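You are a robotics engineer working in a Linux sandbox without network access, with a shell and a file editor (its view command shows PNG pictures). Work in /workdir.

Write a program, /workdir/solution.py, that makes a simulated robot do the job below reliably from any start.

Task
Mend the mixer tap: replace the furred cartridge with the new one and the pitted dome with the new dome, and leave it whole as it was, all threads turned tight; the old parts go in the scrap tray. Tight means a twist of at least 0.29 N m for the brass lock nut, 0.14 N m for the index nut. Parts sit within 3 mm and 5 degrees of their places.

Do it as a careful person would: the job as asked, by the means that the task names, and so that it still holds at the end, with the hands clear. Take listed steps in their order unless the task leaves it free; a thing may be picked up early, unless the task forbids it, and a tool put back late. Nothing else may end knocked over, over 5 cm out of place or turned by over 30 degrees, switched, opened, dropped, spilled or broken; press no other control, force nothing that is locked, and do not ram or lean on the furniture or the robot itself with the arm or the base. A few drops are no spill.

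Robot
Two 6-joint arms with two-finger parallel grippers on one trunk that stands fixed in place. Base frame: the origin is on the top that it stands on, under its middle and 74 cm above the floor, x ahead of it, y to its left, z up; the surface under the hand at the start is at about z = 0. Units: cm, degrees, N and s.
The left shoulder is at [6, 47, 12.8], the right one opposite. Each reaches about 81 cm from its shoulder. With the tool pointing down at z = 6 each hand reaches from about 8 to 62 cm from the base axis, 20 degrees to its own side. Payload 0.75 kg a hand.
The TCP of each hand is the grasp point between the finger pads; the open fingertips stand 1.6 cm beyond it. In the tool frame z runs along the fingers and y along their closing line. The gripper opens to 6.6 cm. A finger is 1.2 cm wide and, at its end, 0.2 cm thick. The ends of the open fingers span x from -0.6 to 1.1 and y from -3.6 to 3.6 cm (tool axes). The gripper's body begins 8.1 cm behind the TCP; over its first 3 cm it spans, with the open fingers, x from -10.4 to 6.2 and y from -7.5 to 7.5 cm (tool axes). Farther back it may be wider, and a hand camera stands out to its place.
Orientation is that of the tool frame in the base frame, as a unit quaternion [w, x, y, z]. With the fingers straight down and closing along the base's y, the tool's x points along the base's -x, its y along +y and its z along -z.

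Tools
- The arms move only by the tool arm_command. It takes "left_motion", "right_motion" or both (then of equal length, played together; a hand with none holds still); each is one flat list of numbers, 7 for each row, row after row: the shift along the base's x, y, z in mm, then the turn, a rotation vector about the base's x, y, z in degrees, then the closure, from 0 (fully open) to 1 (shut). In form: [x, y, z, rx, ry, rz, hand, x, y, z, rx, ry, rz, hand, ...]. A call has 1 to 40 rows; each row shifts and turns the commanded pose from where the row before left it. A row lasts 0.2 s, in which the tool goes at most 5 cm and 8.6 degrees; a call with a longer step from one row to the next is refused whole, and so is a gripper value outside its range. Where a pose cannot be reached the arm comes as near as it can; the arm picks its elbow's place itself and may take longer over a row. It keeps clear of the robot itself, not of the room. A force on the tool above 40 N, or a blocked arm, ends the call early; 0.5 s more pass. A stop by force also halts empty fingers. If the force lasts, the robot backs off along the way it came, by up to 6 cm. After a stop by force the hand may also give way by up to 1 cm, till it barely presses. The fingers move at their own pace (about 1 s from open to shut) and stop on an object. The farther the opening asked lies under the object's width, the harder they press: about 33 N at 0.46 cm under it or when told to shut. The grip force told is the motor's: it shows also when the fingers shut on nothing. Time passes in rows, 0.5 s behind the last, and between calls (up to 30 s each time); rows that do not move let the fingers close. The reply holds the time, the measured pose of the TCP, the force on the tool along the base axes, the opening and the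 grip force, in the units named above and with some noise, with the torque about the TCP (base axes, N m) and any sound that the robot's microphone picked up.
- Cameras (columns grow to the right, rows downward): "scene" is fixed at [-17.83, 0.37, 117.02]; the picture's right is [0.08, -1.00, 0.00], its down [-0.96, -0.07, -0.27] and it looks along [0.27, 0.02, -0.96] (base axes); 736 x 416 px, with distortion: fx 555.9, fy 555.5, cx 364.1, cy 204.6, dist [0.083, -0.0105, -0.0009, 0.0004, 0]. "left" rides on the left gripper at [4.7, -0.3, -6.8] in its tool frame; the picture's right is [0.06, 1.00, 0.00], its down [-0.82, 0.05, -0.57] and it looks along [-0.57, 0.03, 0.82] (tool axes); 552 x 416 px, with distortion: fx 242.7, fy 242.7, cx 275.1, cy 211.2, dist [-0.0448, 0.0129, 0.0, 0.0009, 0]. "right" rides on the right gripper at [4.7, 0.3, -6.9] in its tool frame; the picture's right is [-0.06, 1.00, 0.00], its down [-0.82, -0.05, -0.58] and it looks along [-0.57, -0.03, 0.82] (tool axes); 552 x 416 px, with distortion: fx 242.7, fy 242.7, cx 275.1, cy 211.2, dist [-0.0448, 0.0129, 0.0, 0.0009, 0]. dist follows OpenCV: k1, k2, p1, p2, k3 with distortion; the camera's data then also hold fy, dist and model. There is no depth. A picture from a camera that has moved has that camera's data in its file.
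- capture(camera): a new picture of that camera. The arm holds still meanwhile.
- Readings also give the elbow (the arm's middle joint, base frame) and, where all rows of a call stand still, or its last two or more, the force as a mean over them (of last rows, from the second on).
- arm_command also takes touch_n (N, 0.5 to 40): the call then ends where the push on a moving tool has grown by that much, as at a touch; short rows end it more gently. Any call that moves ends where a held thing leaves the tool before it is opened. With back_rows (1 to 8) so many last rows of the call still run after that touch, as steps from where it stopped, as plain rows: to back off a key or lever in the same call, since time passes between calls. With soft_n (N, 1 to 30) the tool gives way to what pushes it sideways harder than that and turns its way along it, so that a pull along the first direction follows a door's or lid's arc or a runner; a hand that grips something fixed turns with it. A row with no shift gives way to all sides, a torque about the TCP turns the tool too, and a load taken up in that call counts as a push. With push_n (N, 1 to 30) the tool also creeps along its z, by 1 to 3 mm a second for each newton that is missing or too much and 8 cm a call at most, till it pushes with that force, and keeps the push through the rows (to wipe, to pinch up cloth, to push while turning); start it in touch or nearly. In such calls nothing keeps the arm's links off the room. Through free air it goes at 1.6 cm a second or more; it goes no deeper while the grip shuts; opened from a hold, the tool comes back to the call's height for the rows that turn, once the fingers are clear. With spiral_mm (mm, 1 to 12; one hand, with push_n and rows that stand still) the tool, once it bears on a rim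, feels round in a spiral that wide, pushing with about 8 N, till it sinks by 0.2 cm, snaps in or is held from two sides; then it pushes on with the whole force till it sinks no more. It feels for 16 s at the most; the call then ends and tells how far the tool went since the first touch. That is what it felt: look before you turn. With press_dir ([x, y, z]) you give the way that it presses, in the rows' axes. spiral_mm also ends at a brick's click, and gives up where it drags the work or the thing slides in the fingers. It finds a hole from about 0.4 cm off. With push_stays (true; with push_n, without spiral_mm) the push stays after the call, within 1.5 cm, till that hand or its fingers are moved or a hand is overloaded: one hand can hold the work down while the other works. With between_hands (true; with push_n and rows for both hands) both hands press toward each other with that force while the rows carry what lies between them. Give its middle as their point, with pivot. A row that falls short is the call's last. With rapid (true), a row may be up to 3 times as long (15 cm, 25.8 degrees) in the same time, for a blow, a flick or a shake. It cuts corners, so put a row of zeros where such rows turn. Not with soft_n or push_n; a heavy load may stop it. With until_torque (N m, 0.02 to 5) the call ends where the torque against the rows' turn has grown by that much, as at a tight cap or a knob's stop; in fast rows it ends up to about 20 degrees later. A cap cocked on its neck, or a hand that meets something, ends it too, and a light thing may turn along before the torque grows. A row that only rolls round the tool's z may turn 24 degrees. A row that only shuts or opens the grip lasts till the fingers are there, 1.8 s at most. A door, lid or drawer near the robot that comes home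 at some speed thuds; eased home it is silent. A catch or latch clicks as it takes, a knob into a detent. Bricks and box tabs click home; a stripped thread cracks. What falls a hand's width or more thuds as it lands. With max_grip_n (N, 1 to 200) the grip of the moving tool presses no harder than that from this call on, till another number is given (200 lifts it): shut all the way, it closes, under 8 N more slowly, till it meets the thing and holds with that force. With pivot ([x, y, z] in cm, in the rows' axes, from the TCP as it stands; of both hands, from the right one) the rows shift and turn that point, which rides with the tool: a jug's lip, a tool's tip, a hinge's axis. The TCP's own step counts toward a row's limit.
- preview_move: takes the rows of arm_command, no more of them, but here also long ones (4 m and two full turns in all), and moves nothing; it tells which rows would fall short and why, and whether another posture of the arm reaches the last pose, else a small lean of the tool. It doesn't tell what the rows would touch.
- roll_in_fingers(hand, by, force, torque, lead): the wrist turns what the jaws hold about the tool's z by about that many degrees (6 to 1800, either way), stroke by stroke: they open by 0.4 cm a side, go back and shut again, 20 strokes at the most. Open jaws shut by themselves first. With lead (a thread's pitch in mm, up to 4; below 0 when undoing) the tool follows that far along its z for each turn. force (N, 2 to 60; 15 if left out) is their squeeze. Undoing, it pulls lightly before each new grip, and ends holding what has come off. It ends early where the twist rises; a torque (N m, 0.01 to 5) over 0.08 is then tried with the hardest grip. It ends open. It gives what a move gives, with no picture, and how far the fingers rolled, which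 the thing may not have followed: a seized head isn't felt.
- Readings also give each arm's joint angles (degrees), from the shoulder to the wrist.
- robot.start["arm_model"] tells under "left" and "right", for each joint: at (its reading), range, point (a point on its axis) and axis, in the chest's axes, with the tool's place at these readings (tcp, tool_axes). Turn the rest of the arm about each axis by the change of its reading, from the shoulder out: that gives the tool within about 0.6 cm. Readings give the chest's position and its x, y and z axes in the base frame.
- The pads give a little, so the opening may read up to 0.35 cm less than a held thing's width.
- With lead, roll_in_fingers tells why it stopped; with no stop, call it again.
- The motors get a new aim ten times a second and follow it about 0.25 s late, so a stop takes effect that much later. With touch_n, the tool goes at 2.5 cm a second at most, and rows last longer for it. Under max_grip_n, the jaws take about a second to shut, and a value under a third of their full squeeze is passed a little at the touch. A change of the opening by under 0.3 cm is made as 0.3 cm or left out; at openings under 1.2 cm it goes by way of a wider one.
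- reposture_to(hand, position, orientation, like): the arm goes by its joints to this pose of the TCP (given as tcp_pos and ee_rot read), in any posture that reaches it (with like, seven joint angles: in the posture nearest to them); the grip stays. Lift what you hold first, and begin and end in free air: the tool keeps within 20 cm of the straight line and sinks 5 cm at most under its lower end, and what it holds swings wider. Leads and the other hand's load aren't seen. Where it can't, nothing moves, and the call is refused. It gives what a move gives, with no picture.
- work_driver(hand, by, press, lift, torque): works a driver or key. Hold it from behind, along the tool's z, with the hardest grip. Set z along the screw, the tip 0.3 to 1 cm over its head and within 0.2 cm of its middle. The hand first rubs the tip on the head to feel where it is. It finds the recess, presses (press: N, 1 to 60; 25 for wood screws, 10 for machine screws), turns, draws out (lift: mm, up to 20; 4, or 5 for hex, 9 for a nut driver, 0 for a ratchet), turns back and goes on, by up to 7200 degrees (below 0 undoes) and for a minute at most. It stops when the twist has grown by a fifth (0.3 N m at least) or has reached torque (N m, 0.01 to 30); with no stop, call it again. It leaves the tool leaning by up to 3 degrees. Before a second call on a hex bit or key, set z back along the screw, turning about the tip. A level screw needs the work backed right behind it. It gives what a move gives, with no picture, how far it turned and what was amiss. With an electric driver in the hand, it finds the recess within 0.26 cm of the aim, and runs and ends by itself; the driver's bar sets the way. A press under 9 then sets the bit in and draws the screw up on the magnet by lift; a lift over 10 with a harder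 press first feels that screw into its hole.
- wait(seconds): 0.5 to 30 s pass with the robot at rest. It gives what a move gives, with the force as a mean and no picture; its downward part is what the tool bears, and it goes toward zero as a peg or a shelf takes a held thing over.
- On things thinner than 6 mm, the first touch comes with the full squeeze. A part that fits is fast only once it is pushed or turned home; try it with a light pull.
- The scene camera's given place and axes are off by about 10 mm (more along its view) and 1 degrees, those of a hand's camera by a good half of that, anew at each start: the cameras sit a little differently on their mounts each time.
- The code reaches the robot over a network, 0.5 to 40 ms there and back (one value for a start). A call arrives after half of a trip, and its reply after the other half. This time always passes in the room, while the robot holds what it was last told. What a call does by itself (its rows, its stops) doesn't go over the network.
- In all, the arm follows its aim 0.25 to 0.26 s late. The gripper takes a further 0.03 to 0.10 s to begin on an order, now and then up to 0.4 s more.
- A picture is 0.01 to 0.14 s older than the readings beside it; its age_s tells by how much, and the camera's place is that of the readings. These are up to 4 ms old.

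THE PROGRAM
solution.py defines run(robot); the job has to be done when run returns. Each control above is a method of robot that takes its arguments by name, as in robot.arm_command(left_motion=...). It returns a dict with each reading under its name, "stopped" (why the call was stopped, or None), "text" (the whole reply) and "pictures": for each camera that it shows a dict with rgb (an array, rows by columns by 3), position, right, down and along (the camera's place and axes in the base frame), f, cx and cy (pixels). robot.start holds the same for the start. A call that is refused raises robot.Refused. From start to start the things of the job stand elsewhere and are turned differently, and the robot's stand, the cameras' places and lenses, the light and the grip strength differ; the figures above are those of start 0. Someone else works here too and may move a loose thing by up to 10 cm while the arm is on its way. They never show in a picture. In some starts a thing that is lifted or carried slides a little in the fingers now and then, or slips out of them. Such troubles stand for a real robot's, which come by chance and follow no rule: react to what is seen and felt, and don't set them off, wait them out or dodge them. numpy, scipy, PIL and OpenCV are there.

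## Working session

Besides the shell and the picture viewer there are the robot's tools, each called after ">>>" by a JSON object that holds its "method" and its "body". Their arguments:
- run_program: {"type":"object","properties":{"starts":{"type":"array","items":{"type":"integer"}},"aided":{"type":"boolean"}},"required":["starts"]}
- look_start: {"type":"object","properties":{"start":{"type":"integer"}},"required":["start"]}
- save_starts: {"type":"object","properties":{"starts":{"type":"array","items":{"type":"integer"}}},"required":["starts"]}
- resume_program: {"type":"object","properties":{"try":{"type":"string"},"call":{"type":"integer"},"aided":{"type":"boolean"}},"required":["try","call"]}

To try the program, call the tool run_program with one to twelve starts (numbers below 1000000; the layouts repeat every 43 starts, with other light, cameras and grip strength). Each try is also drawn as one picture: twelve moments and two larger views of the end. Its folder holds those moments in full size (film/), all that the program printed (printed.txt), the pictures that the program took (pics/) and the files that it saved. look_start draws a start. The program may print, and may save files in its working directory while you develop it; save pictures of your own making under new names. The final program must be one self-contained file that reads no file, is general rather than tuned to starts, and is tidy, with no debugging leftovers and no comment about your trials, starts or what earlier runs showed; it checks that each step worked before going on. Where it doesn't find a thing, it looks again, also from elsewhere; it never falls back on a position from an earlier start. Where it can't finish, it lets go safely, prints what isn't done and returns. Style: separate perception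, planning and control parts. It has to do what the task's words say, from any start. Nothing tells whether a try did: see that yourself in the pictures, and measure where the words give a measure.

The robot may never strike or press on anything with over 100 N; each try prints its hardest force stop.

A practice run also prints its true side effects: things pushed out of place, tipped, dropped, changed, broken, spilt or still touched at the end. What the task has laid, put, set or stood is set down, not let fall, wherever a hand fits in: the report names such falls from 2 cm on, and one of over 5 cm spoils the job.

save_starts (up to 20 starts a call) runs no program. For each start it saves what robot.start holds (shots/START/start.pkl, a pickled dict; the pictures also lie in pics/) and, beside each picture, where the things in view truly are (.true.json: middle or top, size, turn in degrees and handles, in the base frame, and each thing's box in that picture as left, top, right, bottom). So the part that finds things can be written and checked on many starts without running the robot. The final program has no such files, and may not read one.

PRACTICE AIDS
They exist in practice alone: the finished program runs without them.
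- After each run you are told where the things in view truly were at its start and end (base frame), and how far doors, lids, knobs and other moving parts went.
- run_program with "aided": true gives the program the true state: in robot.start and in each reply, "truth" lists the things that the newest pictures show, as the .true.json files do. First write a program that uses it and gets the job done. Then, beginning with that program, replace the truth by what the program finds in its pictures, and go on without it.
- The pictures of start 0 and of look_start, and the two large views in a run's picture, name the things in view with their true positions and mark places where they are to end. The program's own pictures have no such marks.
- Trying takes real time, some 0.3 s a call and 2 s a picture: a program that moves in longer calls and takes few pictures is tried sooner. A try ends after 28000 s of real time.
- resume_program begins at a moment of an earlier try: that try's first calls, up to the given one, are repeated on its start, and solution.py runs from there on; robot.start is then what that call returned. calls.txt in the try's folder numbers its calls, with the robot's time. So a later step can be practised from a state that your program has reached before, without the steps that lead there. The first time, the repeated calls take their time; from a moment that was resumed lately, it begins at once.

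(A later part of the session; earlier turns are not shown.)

View /workdir/view/m0.png

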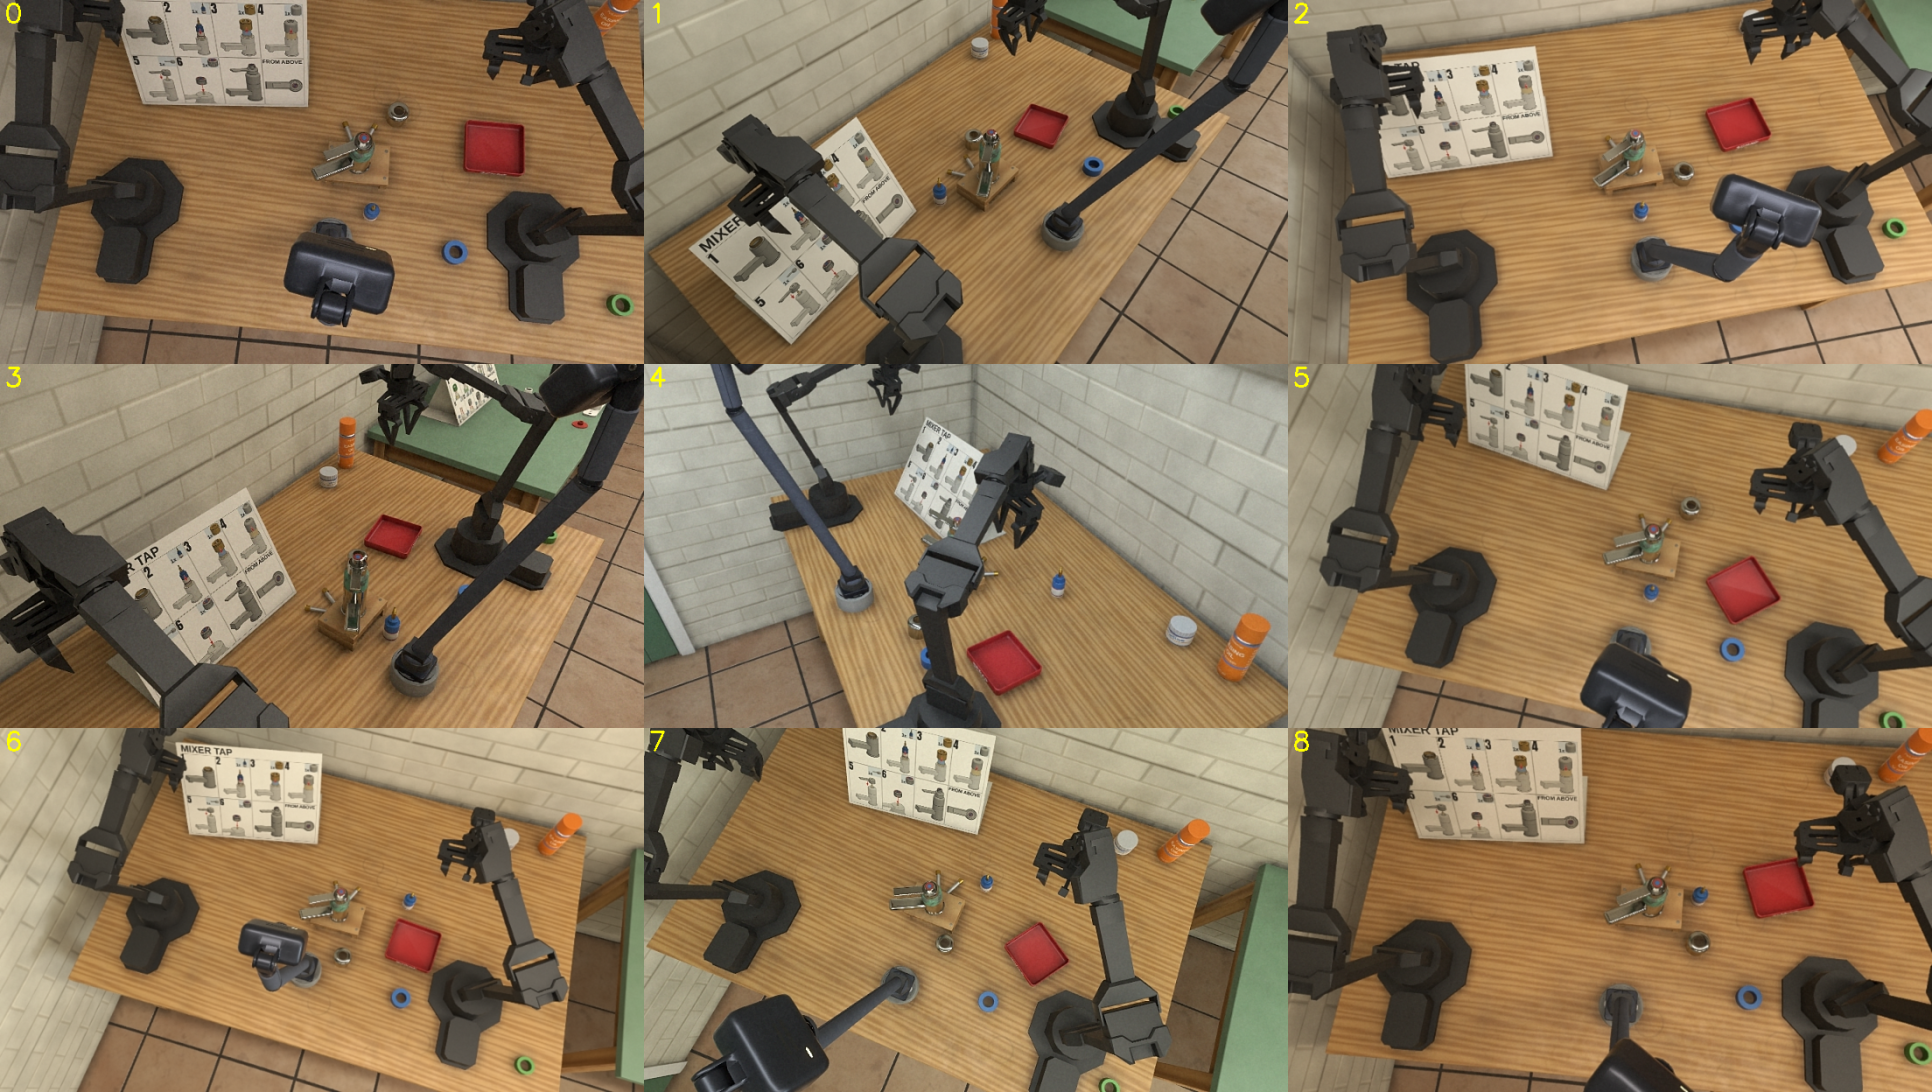

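View /workdir/view/m2.png

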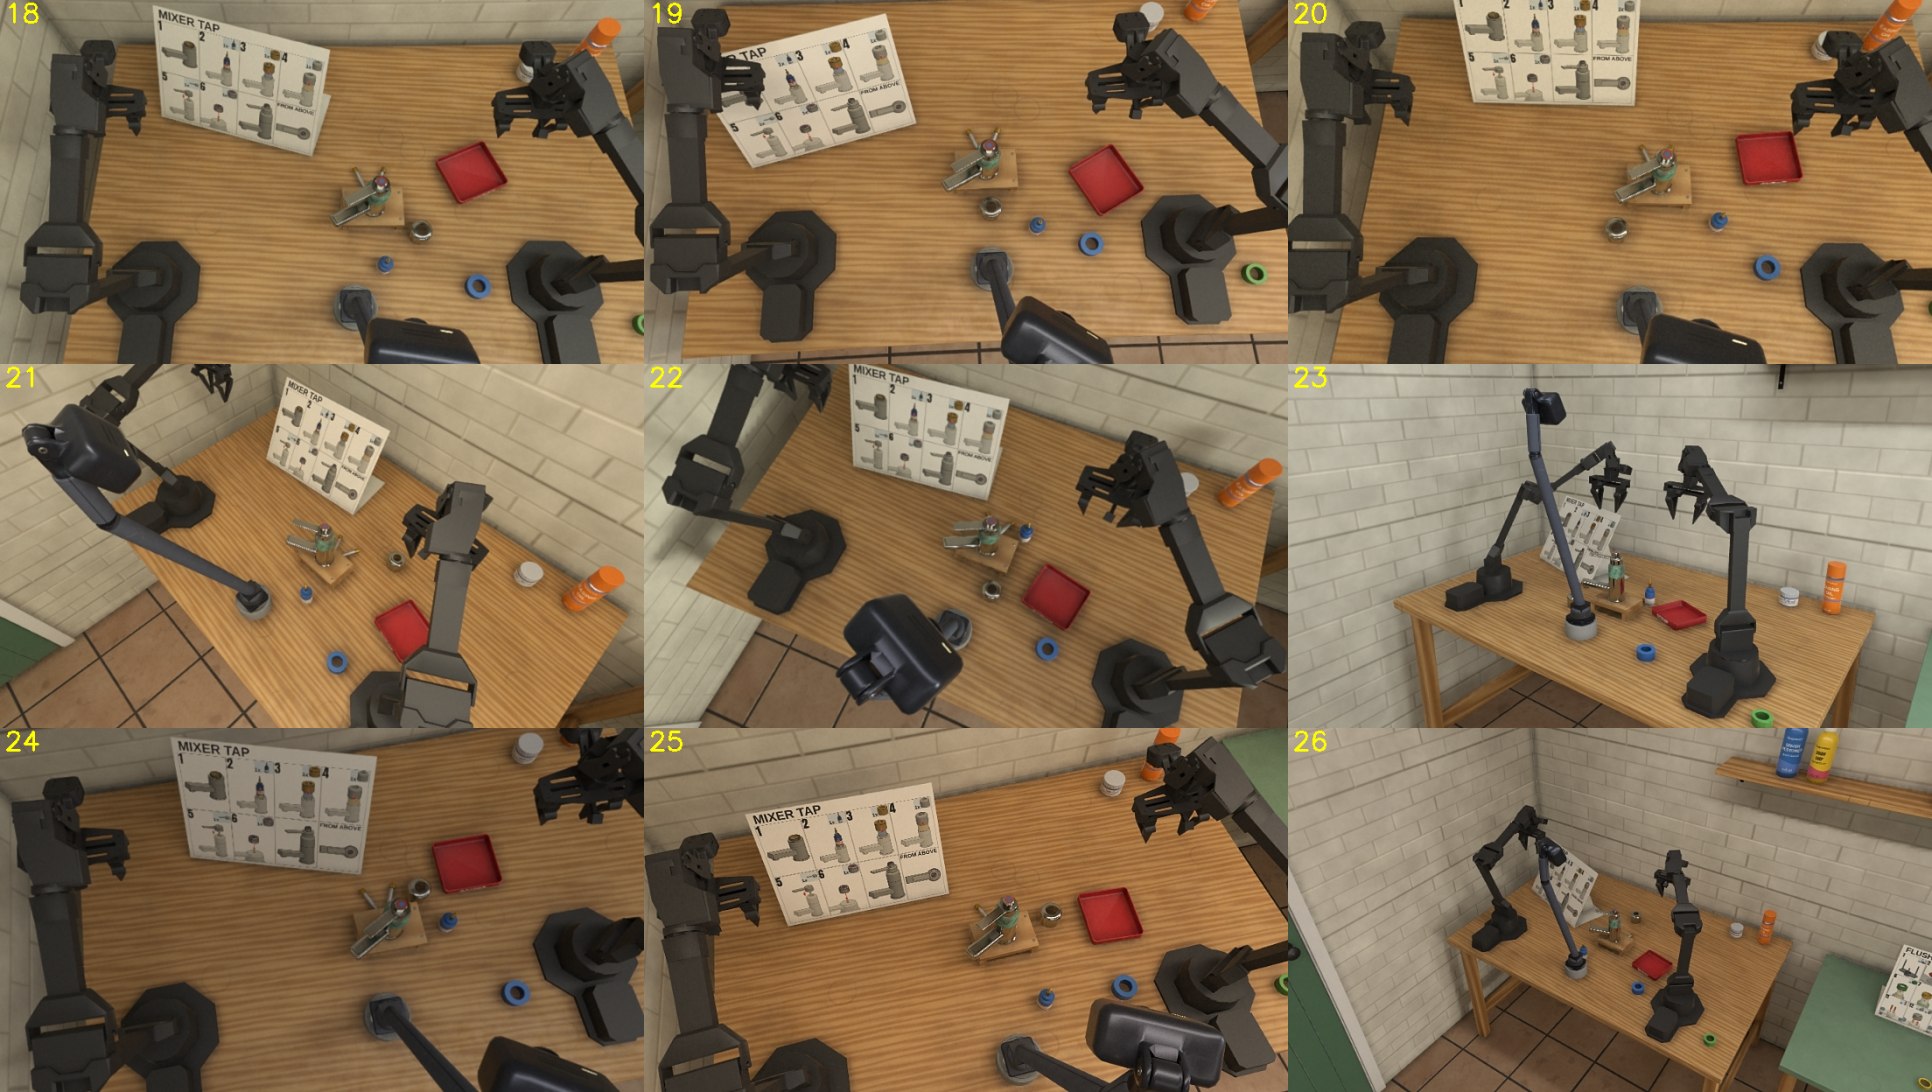

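```bash
cd /workdir; cat > dev/base.py <<'E'
import numpy as np, cv2, pickle, time
from scipy.spatial.transform import Rotation as Rot
np.set_printoptions(precision=2, suppress=True, linewidth=200)
def quat2R(q): return Rot.from_quat([q[1],q[2],q[3],q[0]]).as_matrix()
def R2quat(R):
    q=Rot.from_matrix(R).as_quat(); return [float(q[3]),float(q[0]),float(q[1]),float(q[2])]
def rz(a): return Rot.from_euler('z',a,degrees=True).as_matrix()
def ry(a): return Rot.from_euler('y',a,degrees=True).as_matrix()
def rx(a): return Rot.from_euler('x',a,degrees=True).as_matrix()
DOWN=np.diag([-1.,1,-1])
class Arm:
    def __init__(s,robot,side,r=None):
        s.robot=robot; s.side=side; s.r=r or robot.start
        s.p,s.R=s.pose(); s.g=1-s.r[side+'_grip_width']/6.6 if s.r[side+'_grip_width']<6.4 else 0.
    def pose(s): return np.array(s.r[s.side+'_tcp_pos'],float),quat2R(s.r[s.side+'_ee_rot'])
    def rows(s,p,R,g,step=3.,astep=7.,hold=0):
        dp=np.array(p,float)-s.p; dr=Rot.from_matrix(R@s.R.T).as_rotvec(degrees=True)
        n=int(max(1,np.ceil(np.linalg.norm(dp)/step),np.ceil(np.linalg.norm(dr)/astep)))
        return [list(dp*10/n)+list(dr/n)+[g]]*n+[[0]*6+[g]]*hold
    def go(s,p=None,R=None,g=None,step=3.,astep=7.,hold=1,**kw):
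        p=s.p if p is None else np.array(p,float); R=s.R if R is None else R; g=s.g if g is None else g
        rows=s.rows(p,R,g,step,astep,hold)
        for i in range(0,len(rows),40):
            s.r=s.robot.arm_command(**{s.side+'_motion':[float(x) for r in rows[i:i+40] for x in r]},**kw)
            if s.r['stopped']: print('STOP',s.r['stopped']); break
        s.p,s.R,s.g=p,R,g
        return s.r
    def rep(s,tag=''):
        p,R=s.pose()
        print(tag,'t',s.r['t'],'p',p,'err',p-s.p,'rerr',Rot.from_matrix(R@s.R.T).as_rotvec(degrees=True),'F',s.r[s.side+'_wrist_force'],'T',s.r[s.side+'_wrist_torque'],'w',s.r[s.side+'_grip_width'],s.r[s.side+'_gripper_force'],'q',s.r[s.side+'_joint angles'],'pics',list(s.r.get('pictures',{})))
def tool(yaw,pitch=0): return rz(yaw)@ry(-pitch)@DOWN
E
cat > solution.py <<'E'
import sys; sys.path.insert(0,'/workdir/dev')
exec(open('/workdir/dev/base.py').read())
def run(robot):
    print([a for a in dir(robot) if not a.startswith('_')])
    L=Arm(robot,'left'); R=Arm(robot,'right')
    L.go([26,30,24],tool(0,35)); L.rep('leaf'); print(L.r['text']); r=robot.capture(camera='left'); print(r['text'], r.keys())
    L.go([30,22,20],tool(0,35)); L.rep('leaf'); robot.capture(camera='left')
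    L.go([30,38,20],tool(0,35)); L.rep('leaf'); robot.capture(camera='left')
    L.go([28,45,33],tool(0,0)); L.rep('leaf')
    tap=np.array([19,-5.,0])
    R.go(tap+[-4,-12,30],tool(70,0)); R.rep('a'); robot.capture(camera='right')
    R.go(tap+[-2,-7,18],tool(70,35)); R.rep('a'); robot.capture(camera='right')
    R.go(tap+[-2,-8,10],tool(70,35)); R.rep('a'); robot.capture(camera='right')
    R.go(tap+[-2,-8,26],tool(70,0)); R.rep('a')
    R.go(tap+[0,0,25],tool(70,0)); R.rep('a'); robot.capture(camera='right')
    R.go(tap+[0,0,25],tool(0,0)); R.rep('a'); robot.capture(camera='right')
    R.go(tap+[0,0,25],tool(140,0)); R.rep('a'); robot.capture(camera='right')
    R.go(tap+[0,0,25],tool(70,-30)); R.rep('a'); robot.capture(camera='right')
    R.go([7.4,-15,25],tool(90,0)); R.rep('a')
    R.go([7.4,-15,10],tool(90,20)); R.rep('a'); robot.capture(camera='right')
    R.go([7.4,-15,25],tool(90,0)); R.rep('a')
    R.go([30,-20,25],tool(60,0)); R.rep('a')
    R.go([33.2,-14.1,8],tool(60,0)); R.rep('a'); robot.capture(camera='right')
    R.go([30,-20,25],tool(60,0)); R.rep('a')
E
```

```text
(no output)
```

>>> {"method": "run_program", "body": {"starts": [0], "aided": true}}

```text
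start 0: the program ran to its end; ended at 38 s after 30 calls; force stops 0; side effects: none; picture: runs/005_start0/film.png
truly, at the start (base frame, cm): new cartridge middle [7.4, -9.0, 5.0], turned -125.0 degrees; new dome middle [33.2, -14.1, 2.2], turned -94.0 degrees; tap lever middle [17.3, -2.0, 19.0], turned -150.0 degrees; index nut middle [19.0, -5.0, 20.5], turned -150.0 degrees; pitted dome middle [19.0, -5.0, 15.1], turned -150.0 degrees; mixer scrap top [26.5, -38.0, 0.4], turned -91.0 degrees; tap leaflet middle [41.9, 30.2, 13.3], turned -86.0 degrees; scrap tray middle [26.5, -38.0, 1.3], turned -91.0 degrees; large float middle [0.0, -29.0, 1.3], turned -79.0 degrees
truly, at the end (base frame, cm): new cartridge middle [7.4, -9.0, 5.0], turned -125.0 degrees; new dome middle [33.2, -14.1, 2.2], turned -94.0 degrees; tap lever middle [17.3, -2.0, 19.0], turned -150.0 degrees; index nut middle [19.0, -5.0, 20.5], turned -150.0 degrees; pitted dome middle [19.0, -5.0, 15.1], turned -150.0 degrees; mixer scrap top [26.5, -38.0, 0.4], turned -91.0 degrees; scrap tray middle [26.5, -38.0, 1.3], turned -91.0 degrees; tap leaflet middle [41.9, 30.2, 13.3], turned -86.0 degrees; large float middle [0.0, -29.0, 1.3], turned -79.0 degrees
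.8, -7.4, 0.0, 84.9, 0.5, 103.1, 3.7] pics []
a t 11.7 p [ 17.11 -12.01  17.63] err [ 0.11 -0.01 -0.37] rerr [-0.63  0.75  0.13] F [1.0, 6.2, 1.2] T [-0.11, 0.02, -0.01] w 6.59 0.0 q [73.2, -17.1, 0.0, 124.7, -2.2, 38.2, 4.5] pics []
a t 13.1 p [ 16.7  -12.99  10.24] err [-0.3   0.01  0.24] rerr [0.19 0.23 1.04] F [-0.1, 0.9, 3.3] T [-0.11, 0.02, 0.03] w 6.59 0.2 q [73.0, -12.5, 0.0, 136.5, -2.3, 20.9, 3.9] pics []
a t 15.0 p [ 16.71 -13.24  25.73] err [-0.29 -0.24 -0.27] rerr [-0.14  0.6   0.05] F [-3.1, -6.7, -4.2] T [0.1, -0.07, -0.05] w 6.59 0.1 q [72.1, -0.5, 0.0, 85.0, 0.6, 95.9, 2.0] pics []
a t 16.3 p [19.13 -5.29 24.7 ] err [ 0.13 -0.29 -0.3 ] rerr [-0.3   0.63  0.05] F [-2.4, -9.0, -5.9] T [0.07, -0.02, 0.09] w 6.59 0.0 q [72.3, 16.6, 0.0, 64.1, 0.6, 99.8, 2.2] pics []
a t 19.2 p [19.22 -5.08 24.68] err [ 0.22 -0.08 -0.32] rerr [-0.57 -0.34  0.34] F [-0.7, -4.8, -1.8] T [0.1, 0.0, 0.1] w 6.59 0.0 q [72.7, 17.1, 0.0, 63.4, -0.4, 100.0, 72.3] pics []
a t 24.1 p [18.84 -5.05 24.65] err [-0.16 -0.05 -0.35] rerr [-1.19  1.41  0.12] F [-2.8, -6.2, -3.6] T [0.06, -0.03, -0.12] w 6.59 0.0 q [72.6, 17.9, 0.0, 62.4, 0.9, 101.4, -67.4] pics []
a t 26.1 p [19.19 -5.08 24.65] err [ 0.19 -0.08 -0.35] rerr [13.45  4.87 29.88] F [-3.4, -13.4, -6.6] T [0.08, 0.02, 0.13] w 6.59 0.1 q [73.8, 33.3, 0.0, 39.1, -3.3, 125.4, -29.3] pics []
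a t 28.0 p [  7.35 -15.07  24.81] err [-0.05 -0.07 -0.19] rerr [11.01 -6.9  30.5 ] F [1.5, 5.4, 2.6] T [-0.12, 0.05, 0.09] w 6.59 0.0 q [89.9, -15.5, 0.0, 103.6, -3.8, 79.7, -30.5] pics []
a t 29.7 p [  7.37 -15.    10.26] err [-0.03  0.    0.26] rerr [ 11.41 -17.14  26.19] F [-0.1, 0.1, 3.3] T [-0.13, -0.04, 0.03] w 6.59 0.0 q [89.8, -18.9, 0.0, 141.4, -8.7, 25.1, -23.4] pics []
a t 31.4 p [  7.38 -15.4   24.7 ] err [-0.02 -0.4  -0.3 ] rerr [10.92 -6.98 29.73] F [0.1, -5.3, -4.8] T [0.07, 0.02, -0.08] w 6.59 0.0 q [89.9, -16.1, 0.0, 104.4, -3.9, 79.5, -29.7] pics []
a t 33.7 p [ 29.7  -20.16  24.59] err [-0.3  -0.16 -0.41] rerr [  6.03 -11.15  30.29] F [-4.3, -3.8, -4.2] T [0.08, -0.01, -0.04] w 6.59 0.1 q [49.2, -8.5, 0.0, 97.1, -1.2, 78.9, -41.1] pics []
a t 35.9 p [ 33.34 -14.42   8.11] err [ 0.14 -0.32  0.11] rerr [  6.44 -11.85  30.27] F [1.7, 0.6, 3.6] T [-0.05, 0.08, 0.05] w 6.59 0.0 q [50.8, 10.4, 0.0, 106.7, -2.3, 49.7, -38.4] pics []
a t 38.0 p [ 29.91 -20.1   23.94] err [-0.09 -0.1  -1.06] rerr [  5.46 -10.39  30.3 ] F [-1.1, 0.5, -3.6] T [0.03, -0.1, -0.09] w 6.59 0.0 q [49.1, -7.5, 0.0, 97.2, -1.3, 78.8, -41.2] pics []
```

```bash
cd /workdir; head -c 3500 runs/005_start0/printed.txt; ls runs/005_start0 runs/005_start0/pics; cat runs/005_start0/calls.txt | cut -c1-200 | head -12
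cat > dev/mont.py <<'E'
import sys,cv2,numpy as np,glob
out=sys.argv[1]; cols=int(sys.argv[2]); sc=float(sys.argv[3]); fs=sys.argv[4:]
ims=[]
for f in fs:
    im=cv2.imread(f); im=cv2.resize(im,None,fx=sc,fy=sc,interpolation=cv2.INTER_CUBIC if sc>1 else cv2.INTER_AREA)
    cv2.putText(im,f.split('/')[-1][:-4],(3,14),0,0.5,(0,255,255),1); ims.append(im)
h=max(i.shape[0] for i in ims); w=max(i.shape[1] for i in ims)
ims=[cv2.copyMakeBorder(i,0,h-i.shape[0],0,w-i.shape[1],0) for i in ims]
while len(ims)%cols: ims.append(np.zeros_like(ims[0]))
cv2.imwrite(out,np.vstack([np.hstack(ims[i:i+cols]) for i in range(0,len(ims),cols)]))
E
```

```text
['Refused', 'start']
leaf t 2.1 p [25.74 30.18 24.17] err [-0.26  0.18  0.17] rerr [ 0.22 -0.02  0.07] F [1.1, 0.2, 3.0] T [0.07, 0.08, -0.01] w 6.59 0.0 q [63.9, -32.6, 0.0, 124.1, -32.5, 74.4, 68.8] pics []
t: 2.1
left_tcp_pos: [25.74, 30.18, 24.17]
left_ee_rot: [0.301, 0.0, 0.954, 0.002]
left_wrist_force: [1.1, 0.2, 3.0]
left_wrist_torque: [0.07, 0.08, -0.01]
left_grip_width: 6.59
left_gripper_force: 0.0
left_joint angles: [63.9, -32.6, 0.0, 124.1, -32.5, 74.4, 68.8]
left_elbow: [1.1, 57.01, 41.29]
right_tcp_pos: [28.54, -30.65, 33.93]
right_ee_rot: [-0.009, -0.001, 1.0, -0.005]
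right_wrist_force: [0.9, -0.2, 1.4]
right_wrist_torque: [-0.05, 0.09, 0.05]
right_grip_width: 6.59
right_gripper_force: 0.0
right_joint angles: [35.9, -10.9, 0.0, 80.4, 0.1, 111.7, 35.8]
right_elbow: [6.09, -46.9, 43.41]
left joints allow a turn about the tool's z of: [240.0, -100.0]
chest position: [0.02, -0.01, 12.79]
chest axes: [[1.0, 0.0, 0.0], [0.0, 1.0, 0.0], [0.0, 0.0, 1.0]]
taken dict_keys(['stopped', 'text', 'taken', 'truth', 'pictures'])
leaf t 3.7 p [29.39 22.44 19.55] err [-0.61  0.44 -0.45] rerr [ 1.12 -0.02 -0.49] F [-2.5, 5.2, -1.7] T [0.11, 0.09, 0.02] w 6.59 0.1 q [64.3, -14.2, 0.0, 118.6, -35.4, 64.2, 75.9] pics []
leaf t 5.6 p [29.88 38.02 20.13] err [-0.12  0.02  0.13] rerr [ 0.18 -0.17 -0.18] F [1.1, -4.5, 2.9] T [0.02, 0.03, 0.05] w 6.59 0.2 q [36.0, -39.6, 0.0, 135.8, -24.0, 56.5, 44.3] pics []
leaf t 7.3 p [27.83 45.14 32.97] err [-0.17  0.14 -0.03] rerr [0.23 0.11 0.11] F [-3.5, -1.0, -5.0] T [0.06, -0.05, 0.08] w 6.59 0.1 q [5.0, -23.0, 0.0, 93.2, -0.2, 110.1, 5.0] pics []
a t 10.0 p [ 15.05 -17.24  29.78] err [ 0.05 -0.24 -0.22] rerr [-0.46  0.66 -0.94] F [-1.2, -6.3, -5.0] T [-0.09, 0.04, -0.03] w 6.59 0.1 q [72.8, -7.4, 0.0, 84.9, 0.5, 103.1, 3.7] pics []
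a t 11.7 p [ 17.11 -12.01  17.63] err [ 0.11 -0.01 -0.37] rerr [-0.63  0.75  0.13] F [1.0, 6.2, 1.2] T [-0.11, 0.02, -0.01] w 6.59 0.0 q [73.2, -17.1, 0.0, 124.7, -2.2, 38.2, 4.5] pics []
a t 13.1 p [ 16.7  -12.99  10.24] err [-0.3   0.01  0.24] rerr [0.19 0.23 1.04] F [-0.1, 0.9, 3.3] T [-0.11, 0.02, 0.03] w 6.59 0.2 q [73.0, -12.5, 0.0, 136.5, -2.3, 20.9, 3.9] pics []
a t 15.0 p [ 16.71 -13.24  25.73] err [-0.29 -0.24 -0.27] rerr [-0.14  0.6   0.05] F [-3.1, -6.7, -4.2] T [0.1, -0.07, -0.05] w 6.59 0.1 q [72.1, -0.5, 0.0, 85.0, 0.6, 95.9, 2.0] pics []
a t 16.3 p [19.13 -5.29 24.7 ] err [ 0.13 -0.29 -0.3 ] rerr [-0.3   0.63  0.05] F [-2.4, -9.0, -5.9] T [0.07, -0.02, 0.09] w 6.59 0.0 q [72.3, 16.6, 0.0, 64.1, 0.6, 99.8, 2.2] pics []
a t 19.2 p [19.22 -5.08 24.68] err [ 0.22 -0.08 -0.32] rerr [-0.57 -0.34  0.34] F [-0.7, -4.8, -1.8] T [0.1, 0.0, 0.1] w 6.59 0.0 q [72.7, 17.1, 0.0, 63.4, -0.4, 100.0, 72.3] pics []
a t 24.1 p [18.84 -5.05 24.65] err [-0.16 -0.05 -0.35] rerr [-1.19  1.41  0.12] F [-2.8, -6.2, -3.6] T [0.06, -0.03, -0.12] w 6.59 0.0 q [72.6, 17.9, 0.0, 62.4, 0.9, 101.4, -67.4] pics []
a t 26.1 p [19.19 -5.08 24.65] err [ 0.19 -0.08 -0.35] rerr [13.45  4.87 29.88] F [-3.4, -13.4, -6.6] T [0.08, 0.02, 0.13] w 6.59 0.1 q [73.8, 33.3, 0.0, 39.1, -3.3, 125.4, -29.3] pics []
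a t 28.0 p [  7.35 -15.07  24.81] err [-0.05 -0.07 -0.19] rerr [11.01 -6.9  30.5 ] F [1.5, 5.4, 2.6] T [-0.12, 0.05, 0.09] w 6.59 0.0 q [89.9, -15.5, 0.0, 103.6, -3.8, 79.7, -30.5] pics []
a t 29.7 p [  7.37 -15.    10.26] err [-0.03  0.    0.26] rerr [ 11.41 -17.14  26.19] F [-0.1, 0.1, 3.3] T [-0.13, -0.04, 0.03] w 6.59 0.0 q [89.8, -18.9, 0.0, 141.4, -8.7, 25.1, -23.4] pics []
a t 31.4 p [  7.38 -1runs/005_start0:
calls.txt
film
film.png
pics
printed.txt
solution.py

runs/005_start0/pics:
000_left.json
000_left.png
000_right.json
000_right.png
000_scene.json
000_scene.png
002_left.json
002_left.png
004_left.json
004_left.png
007_left.json
007_left.png
010_right.json
010_right.png
013_right.json
013_right.png
015_right.json
015_right.png
018_right.json
018_right.png
021_right.json
021_right.png
023_right.json
023_right.png
026_right.json
026_right.png
029_right.json
029_right.png
034_right.json
034_right.png
1 2.1 s arm_command
2 2.1 s capture
3 3.7 s arm_command
4 3.7 s capture
5 5.6 s arm_command
6 5.6 s capture
7 7.3 s arm_command
8 10.0 s arm_command
9 10.0 s capture
10 11.7 s arm_command
11 11.8 s capture
12 13.1 s arm_command
```

```bash
cd /workdir; P=runs/005_start0/pics; python3 - <<'E'
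import cv2,numpy as np
ims=[cv2.resize(cv2.imread(f'/workdir/runs/005_start0/pics/00{i}_left.png')[::-1,::-1],None,fx=1.7,fy=1.7,interpolation=cv2.INTER_CUBIC) for i in (2,4,7)]
cv2.imwrite('/workdir/view/a.png',np.vstack([np.hstack(ims[:2]),np.hstack([ims[2],ims[2]*0])]))
E
python3 dev/mont.py view/b.png 3 1.15 $P/0[1-3]*_right.png
```

```text
(no output)
```

View /workdir/view/a.png

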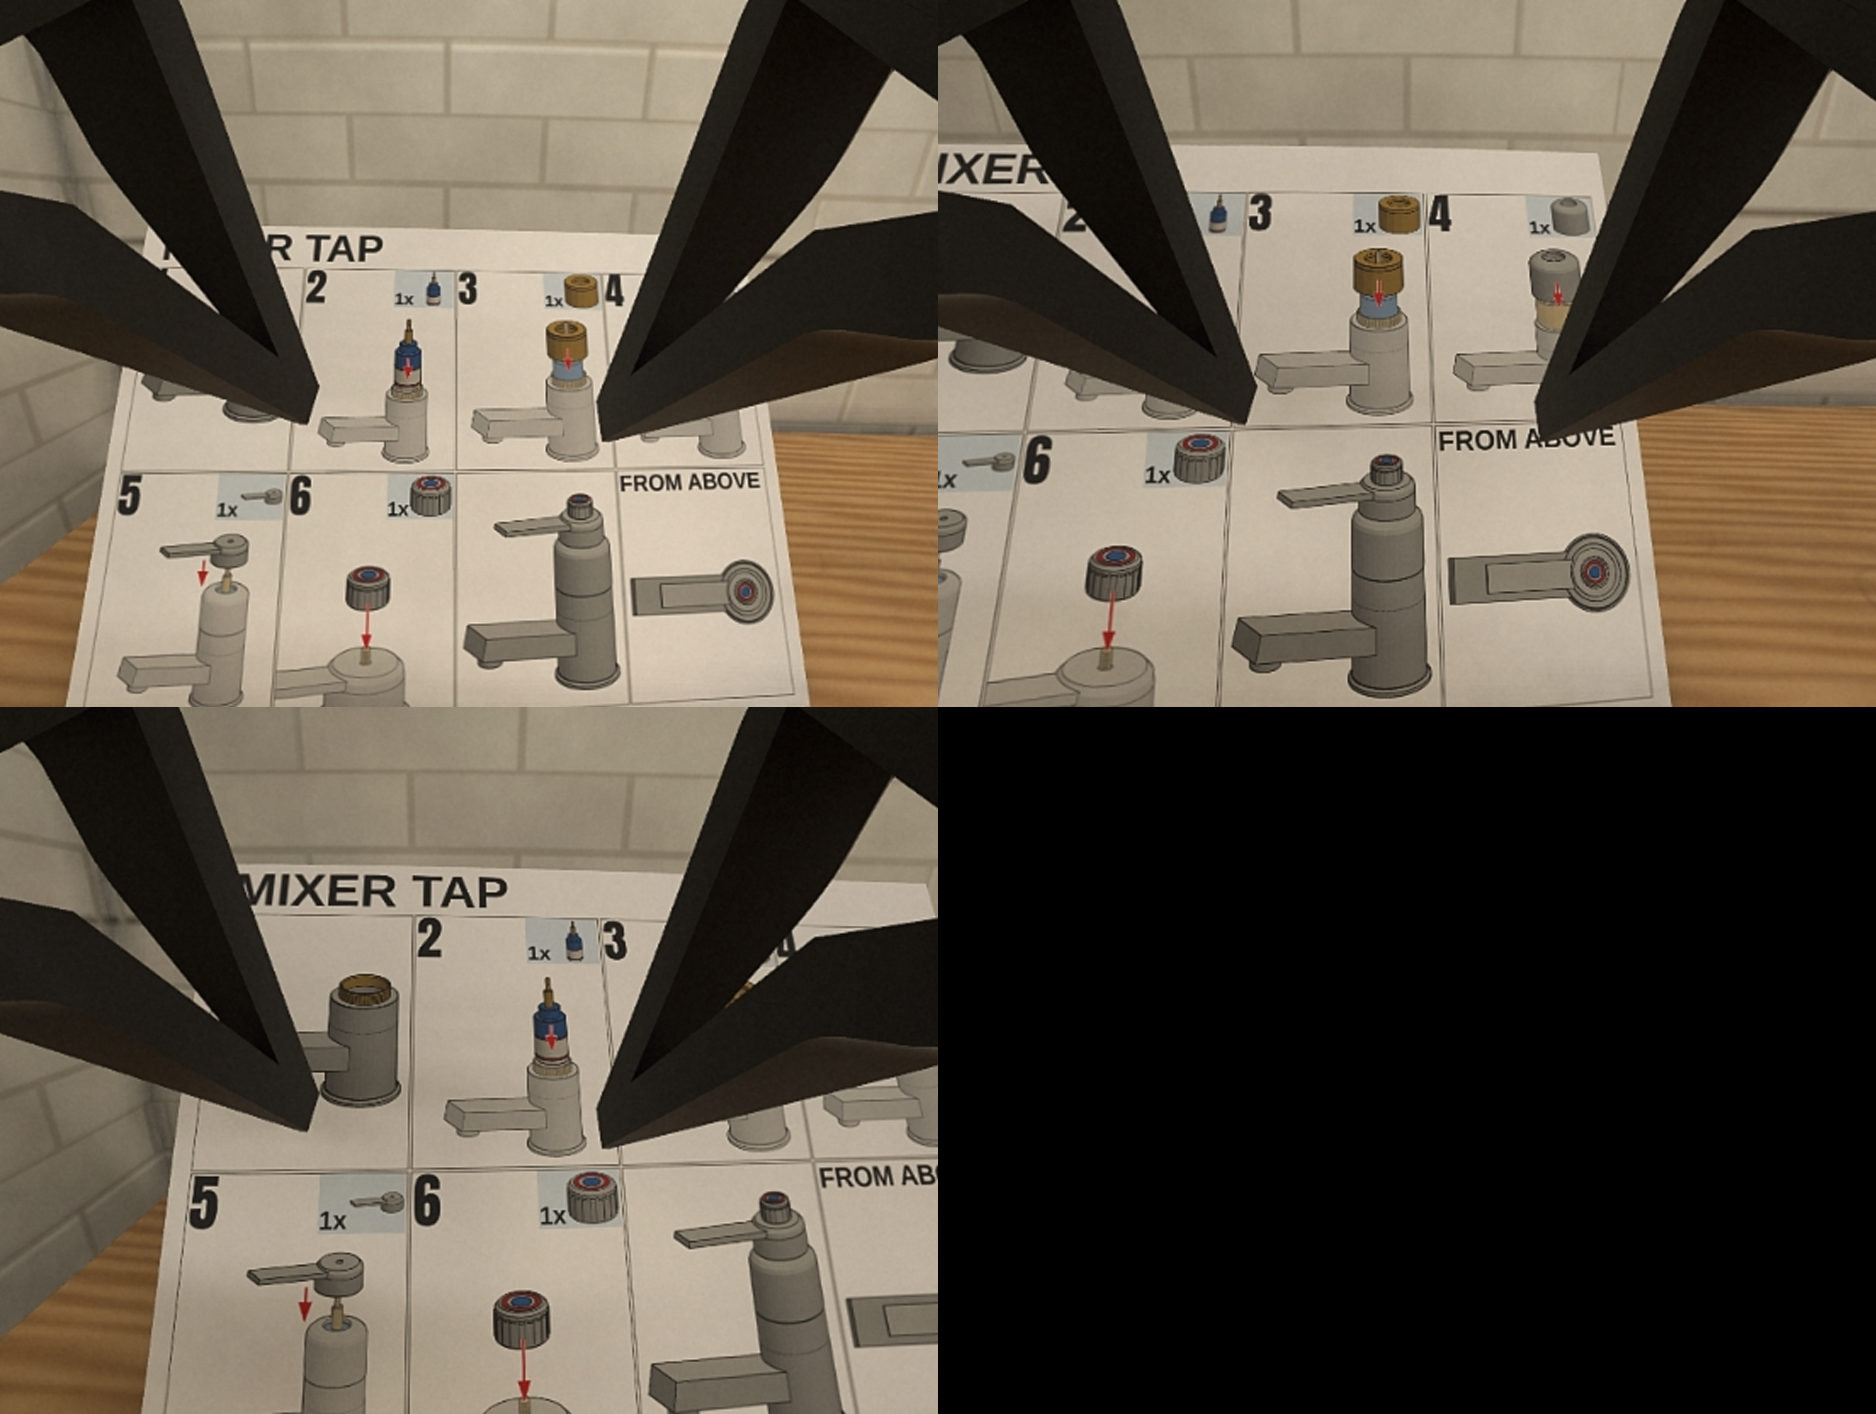

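View /workdir/view/b.png

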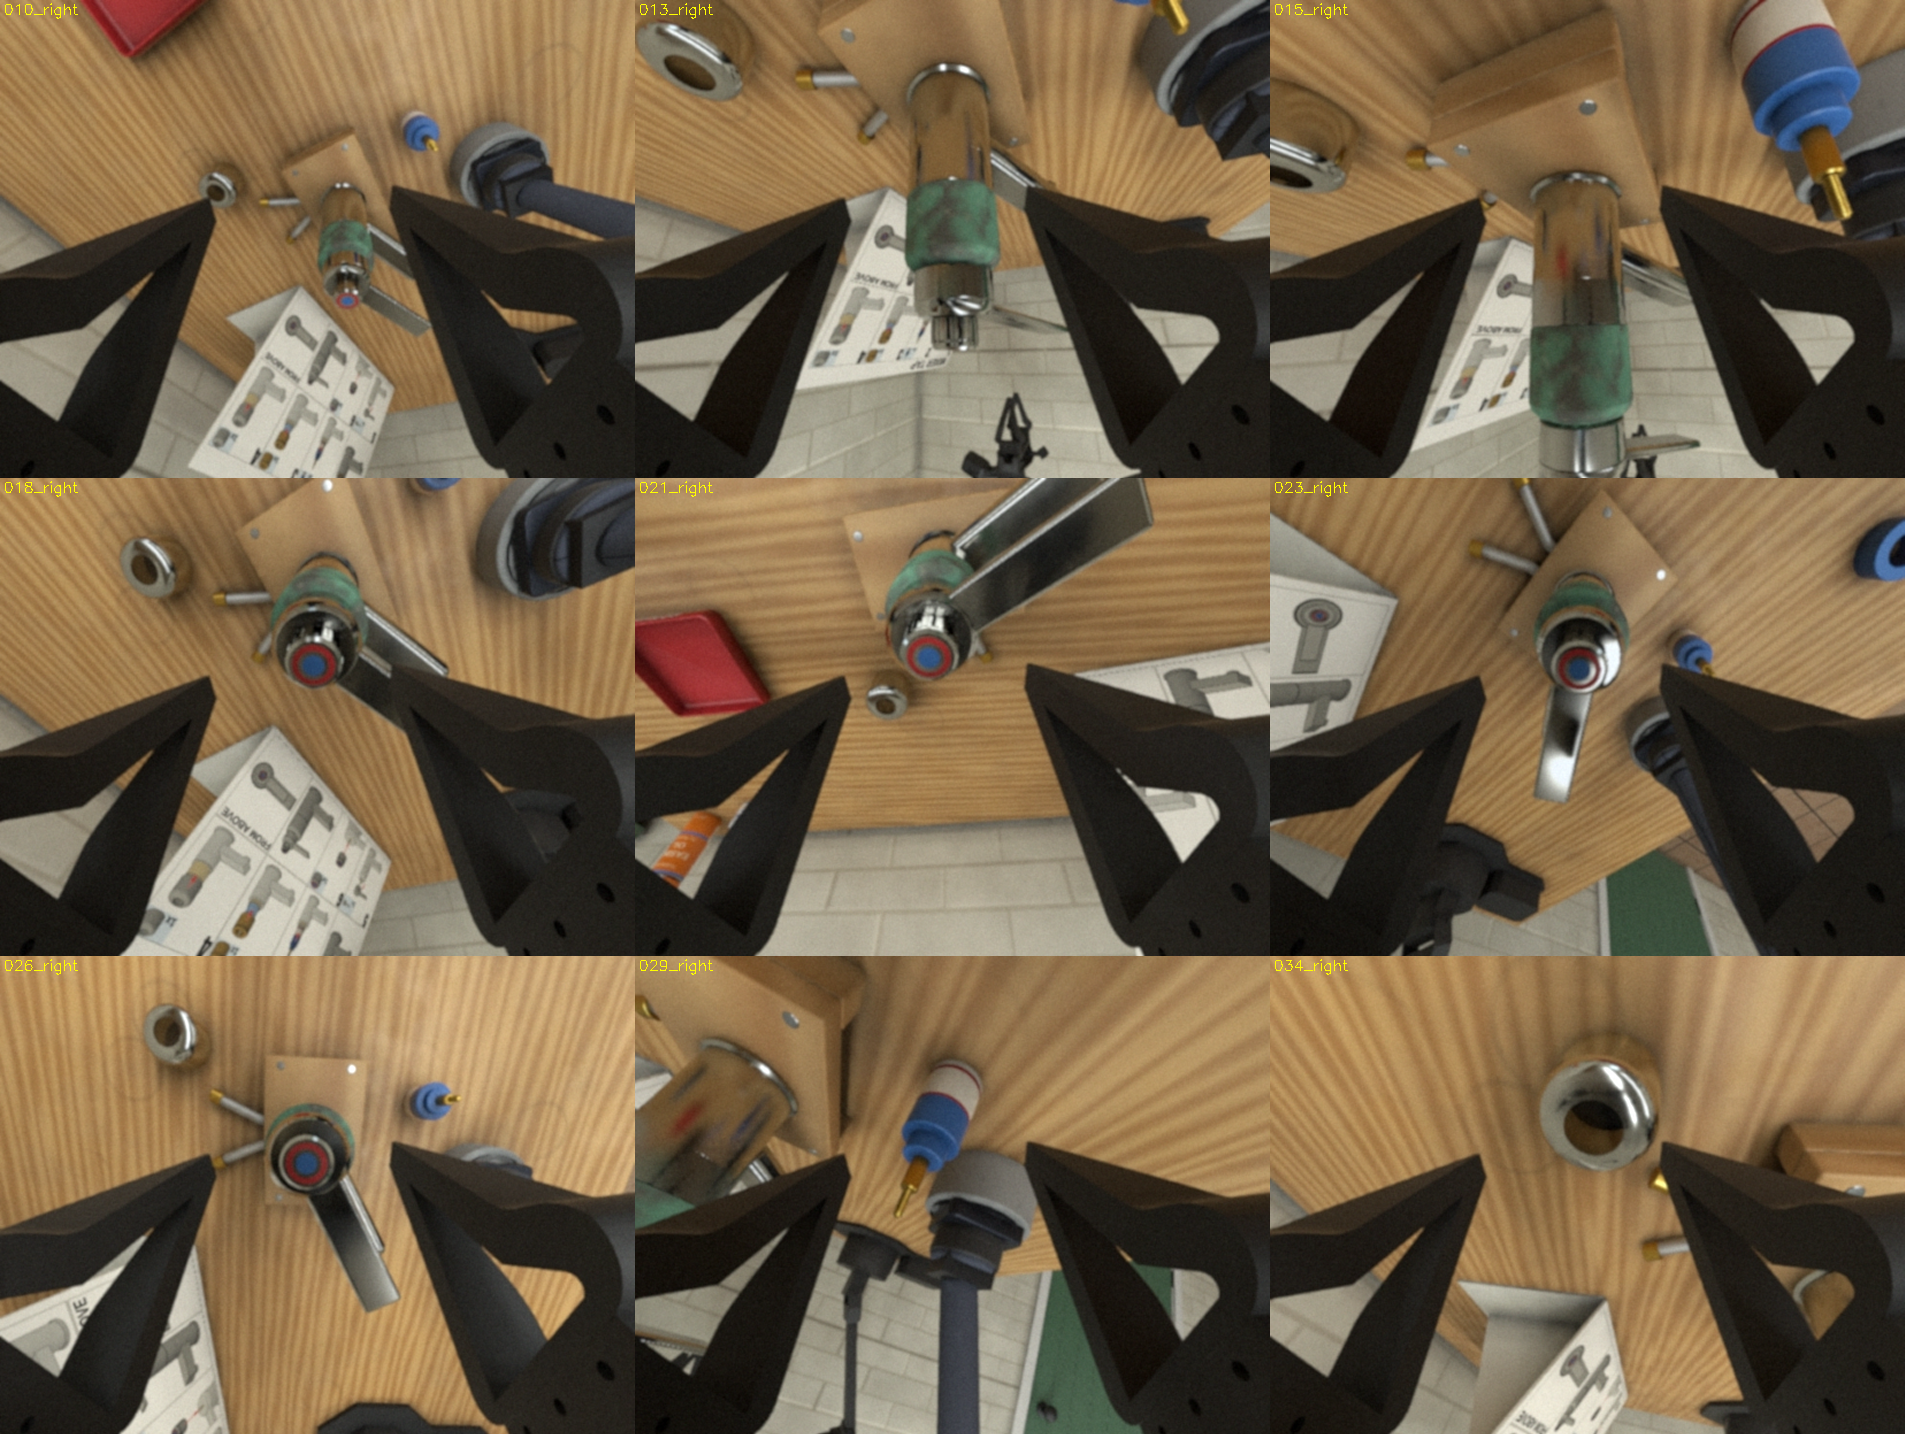

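```bash
cd /workdir; python3 - <<'E'
import cv2,numpy as np
P='/workdir/runs/005_start0/pics/'
def crop(f,x0,y0,x1,y1,s,flip=True):
    im=cv2.imread(P+f)[y0:y1,x0:x1]
    if flip: im=im[::-1,::-1]
    return cv2.resize(im,None,fx=s,fy=s,interpolation=cv2.INTER_LANCZOS4)
a=crop('029_right.png',205,80,325,240,4)
b=crop('015_right.png',390,0,540,200,3.2)
c=crop('013_right.png',220,150,380,310,4)
d=crop('007_left.png',170,150,290,270,5.333)
cv2.imwrite('view/a.png',np.hstack([i[:639] for i in (a,b,c)]+[d[:639,150:500]]))
E
```

```text
(no output)
```

View /workdir/view/a.png

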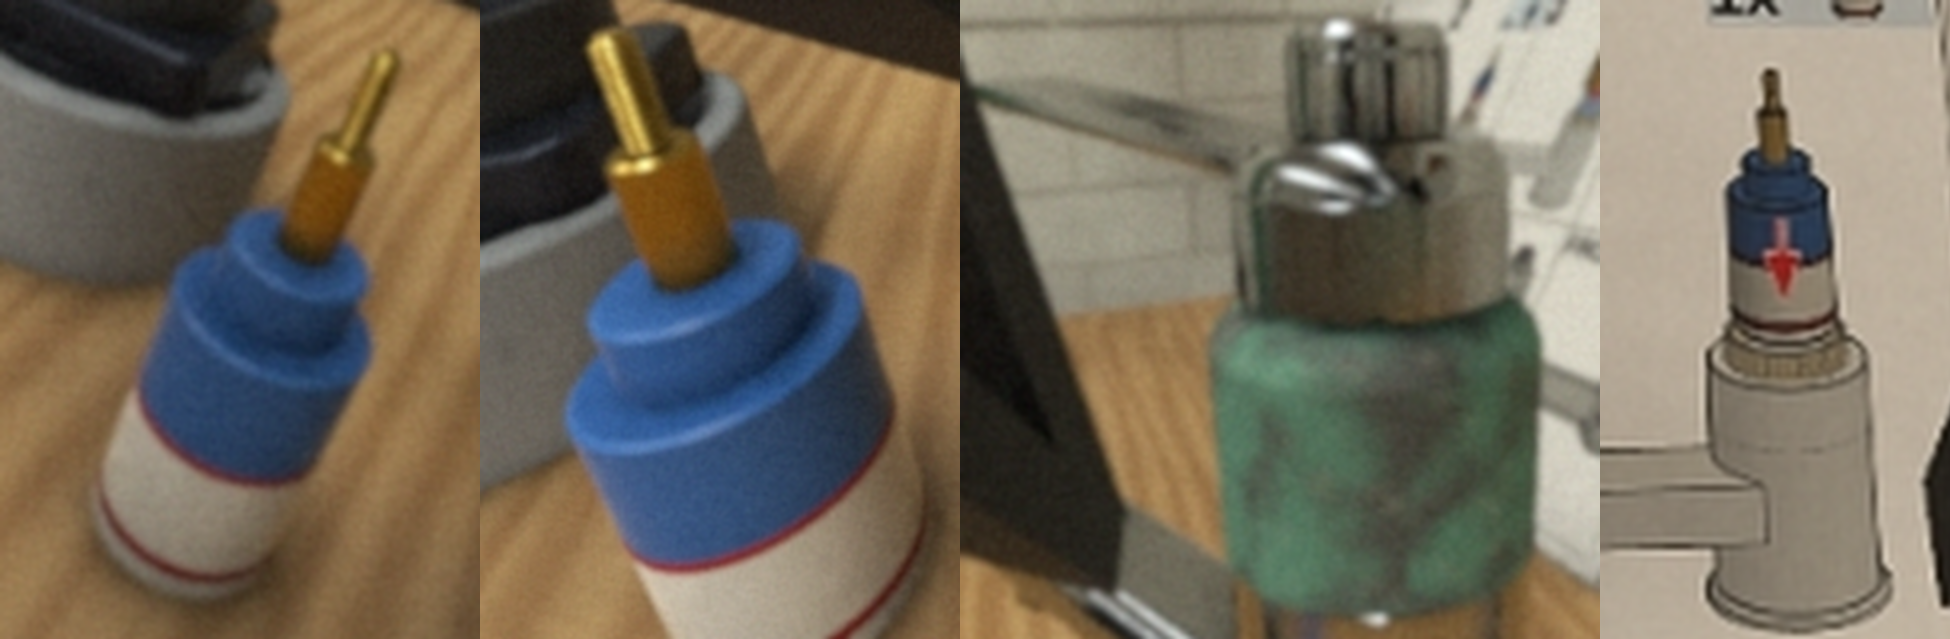

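```bash
cd /workdir; cat >> dev/base.py <<'E'
LOG=[]
def snap(robot,arm,tag='',cam=None):
    cam=cam or arm.side
    r=robot.capture(camera=cam)
    d={k:v for k,v in arm.r.items() if k not in('pictures',)}
    LOG.append(dict(tag=tag,cam=cam,pic=r['pictures'][cam],read=d,truth=r.get('truth'),cmd=(arm.p.copy(),arm.R.copy())))
    return r['pictures'][cam]
def dump(robot):
    pickle.dump(dict(start=robot.start,log=LOG),open('log.pkl','wb'))
def truth(r):
    t=r['truth']
    if isinstance(t,dict): t=t.get('things',t)
    return {x['name']:x for x in t}
E
cat > solution.py <<'E'
exec(open('/workdir/dev/base.py').read())
def run(robot):
    import os; print(os.getcwd(), time.time())
    R=Arm(robot,'right')
    T=truth(robot.start); tap=np.array(T['index nut']['centre'][:2]+[0.])
    rad=np.degrees(np.arctan2(tap[1]+47,tap[0]-6))
    R.go([30,-25,20],tool(45,-10)); R.rep()
    for g in (0,.2,.4,.6,.8,1):
        R.go(g=g,hold=3); R.rep('g'); snap(robot,R,'finger')
    R.go([30,-25,32],g=0)
    def at(dx,dy,z,yaw,pitch=0,roll=0):
        R.go(tap+rz(rad)@np.array([dx,dy,z]),rz(rad+yaw)@rx(roll)@ry(-pitch)@DOWN,hold=2); R.rep(); snap(robot,R,'cal')
    at(-6,0,32,0); at(0,0,32,0); at(0,0,28,0); at(0,0,24.5,0); at(0,0,28,0)
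    for y in (40,80,120,80,0,-40,-80,-120,-80): at(0,0,25,y)
    at(0,3,25,0); at(0,-3,25,0); at(0,0,25,0); at(-3,0,25,0); at(0,0,25,0); at(3,0,25,0)
    at(0,0,25,0,-10); at(0,0,25,0,10); at(0,0,25,0,0,12); at(0,0,25,0,0,-12)
    at(-8,0,25,0); at(-9,0,18,0,10)
    at(-8,0,27,0)
    dump(robot); print(time.time())
E
```

```text
(no output)
```

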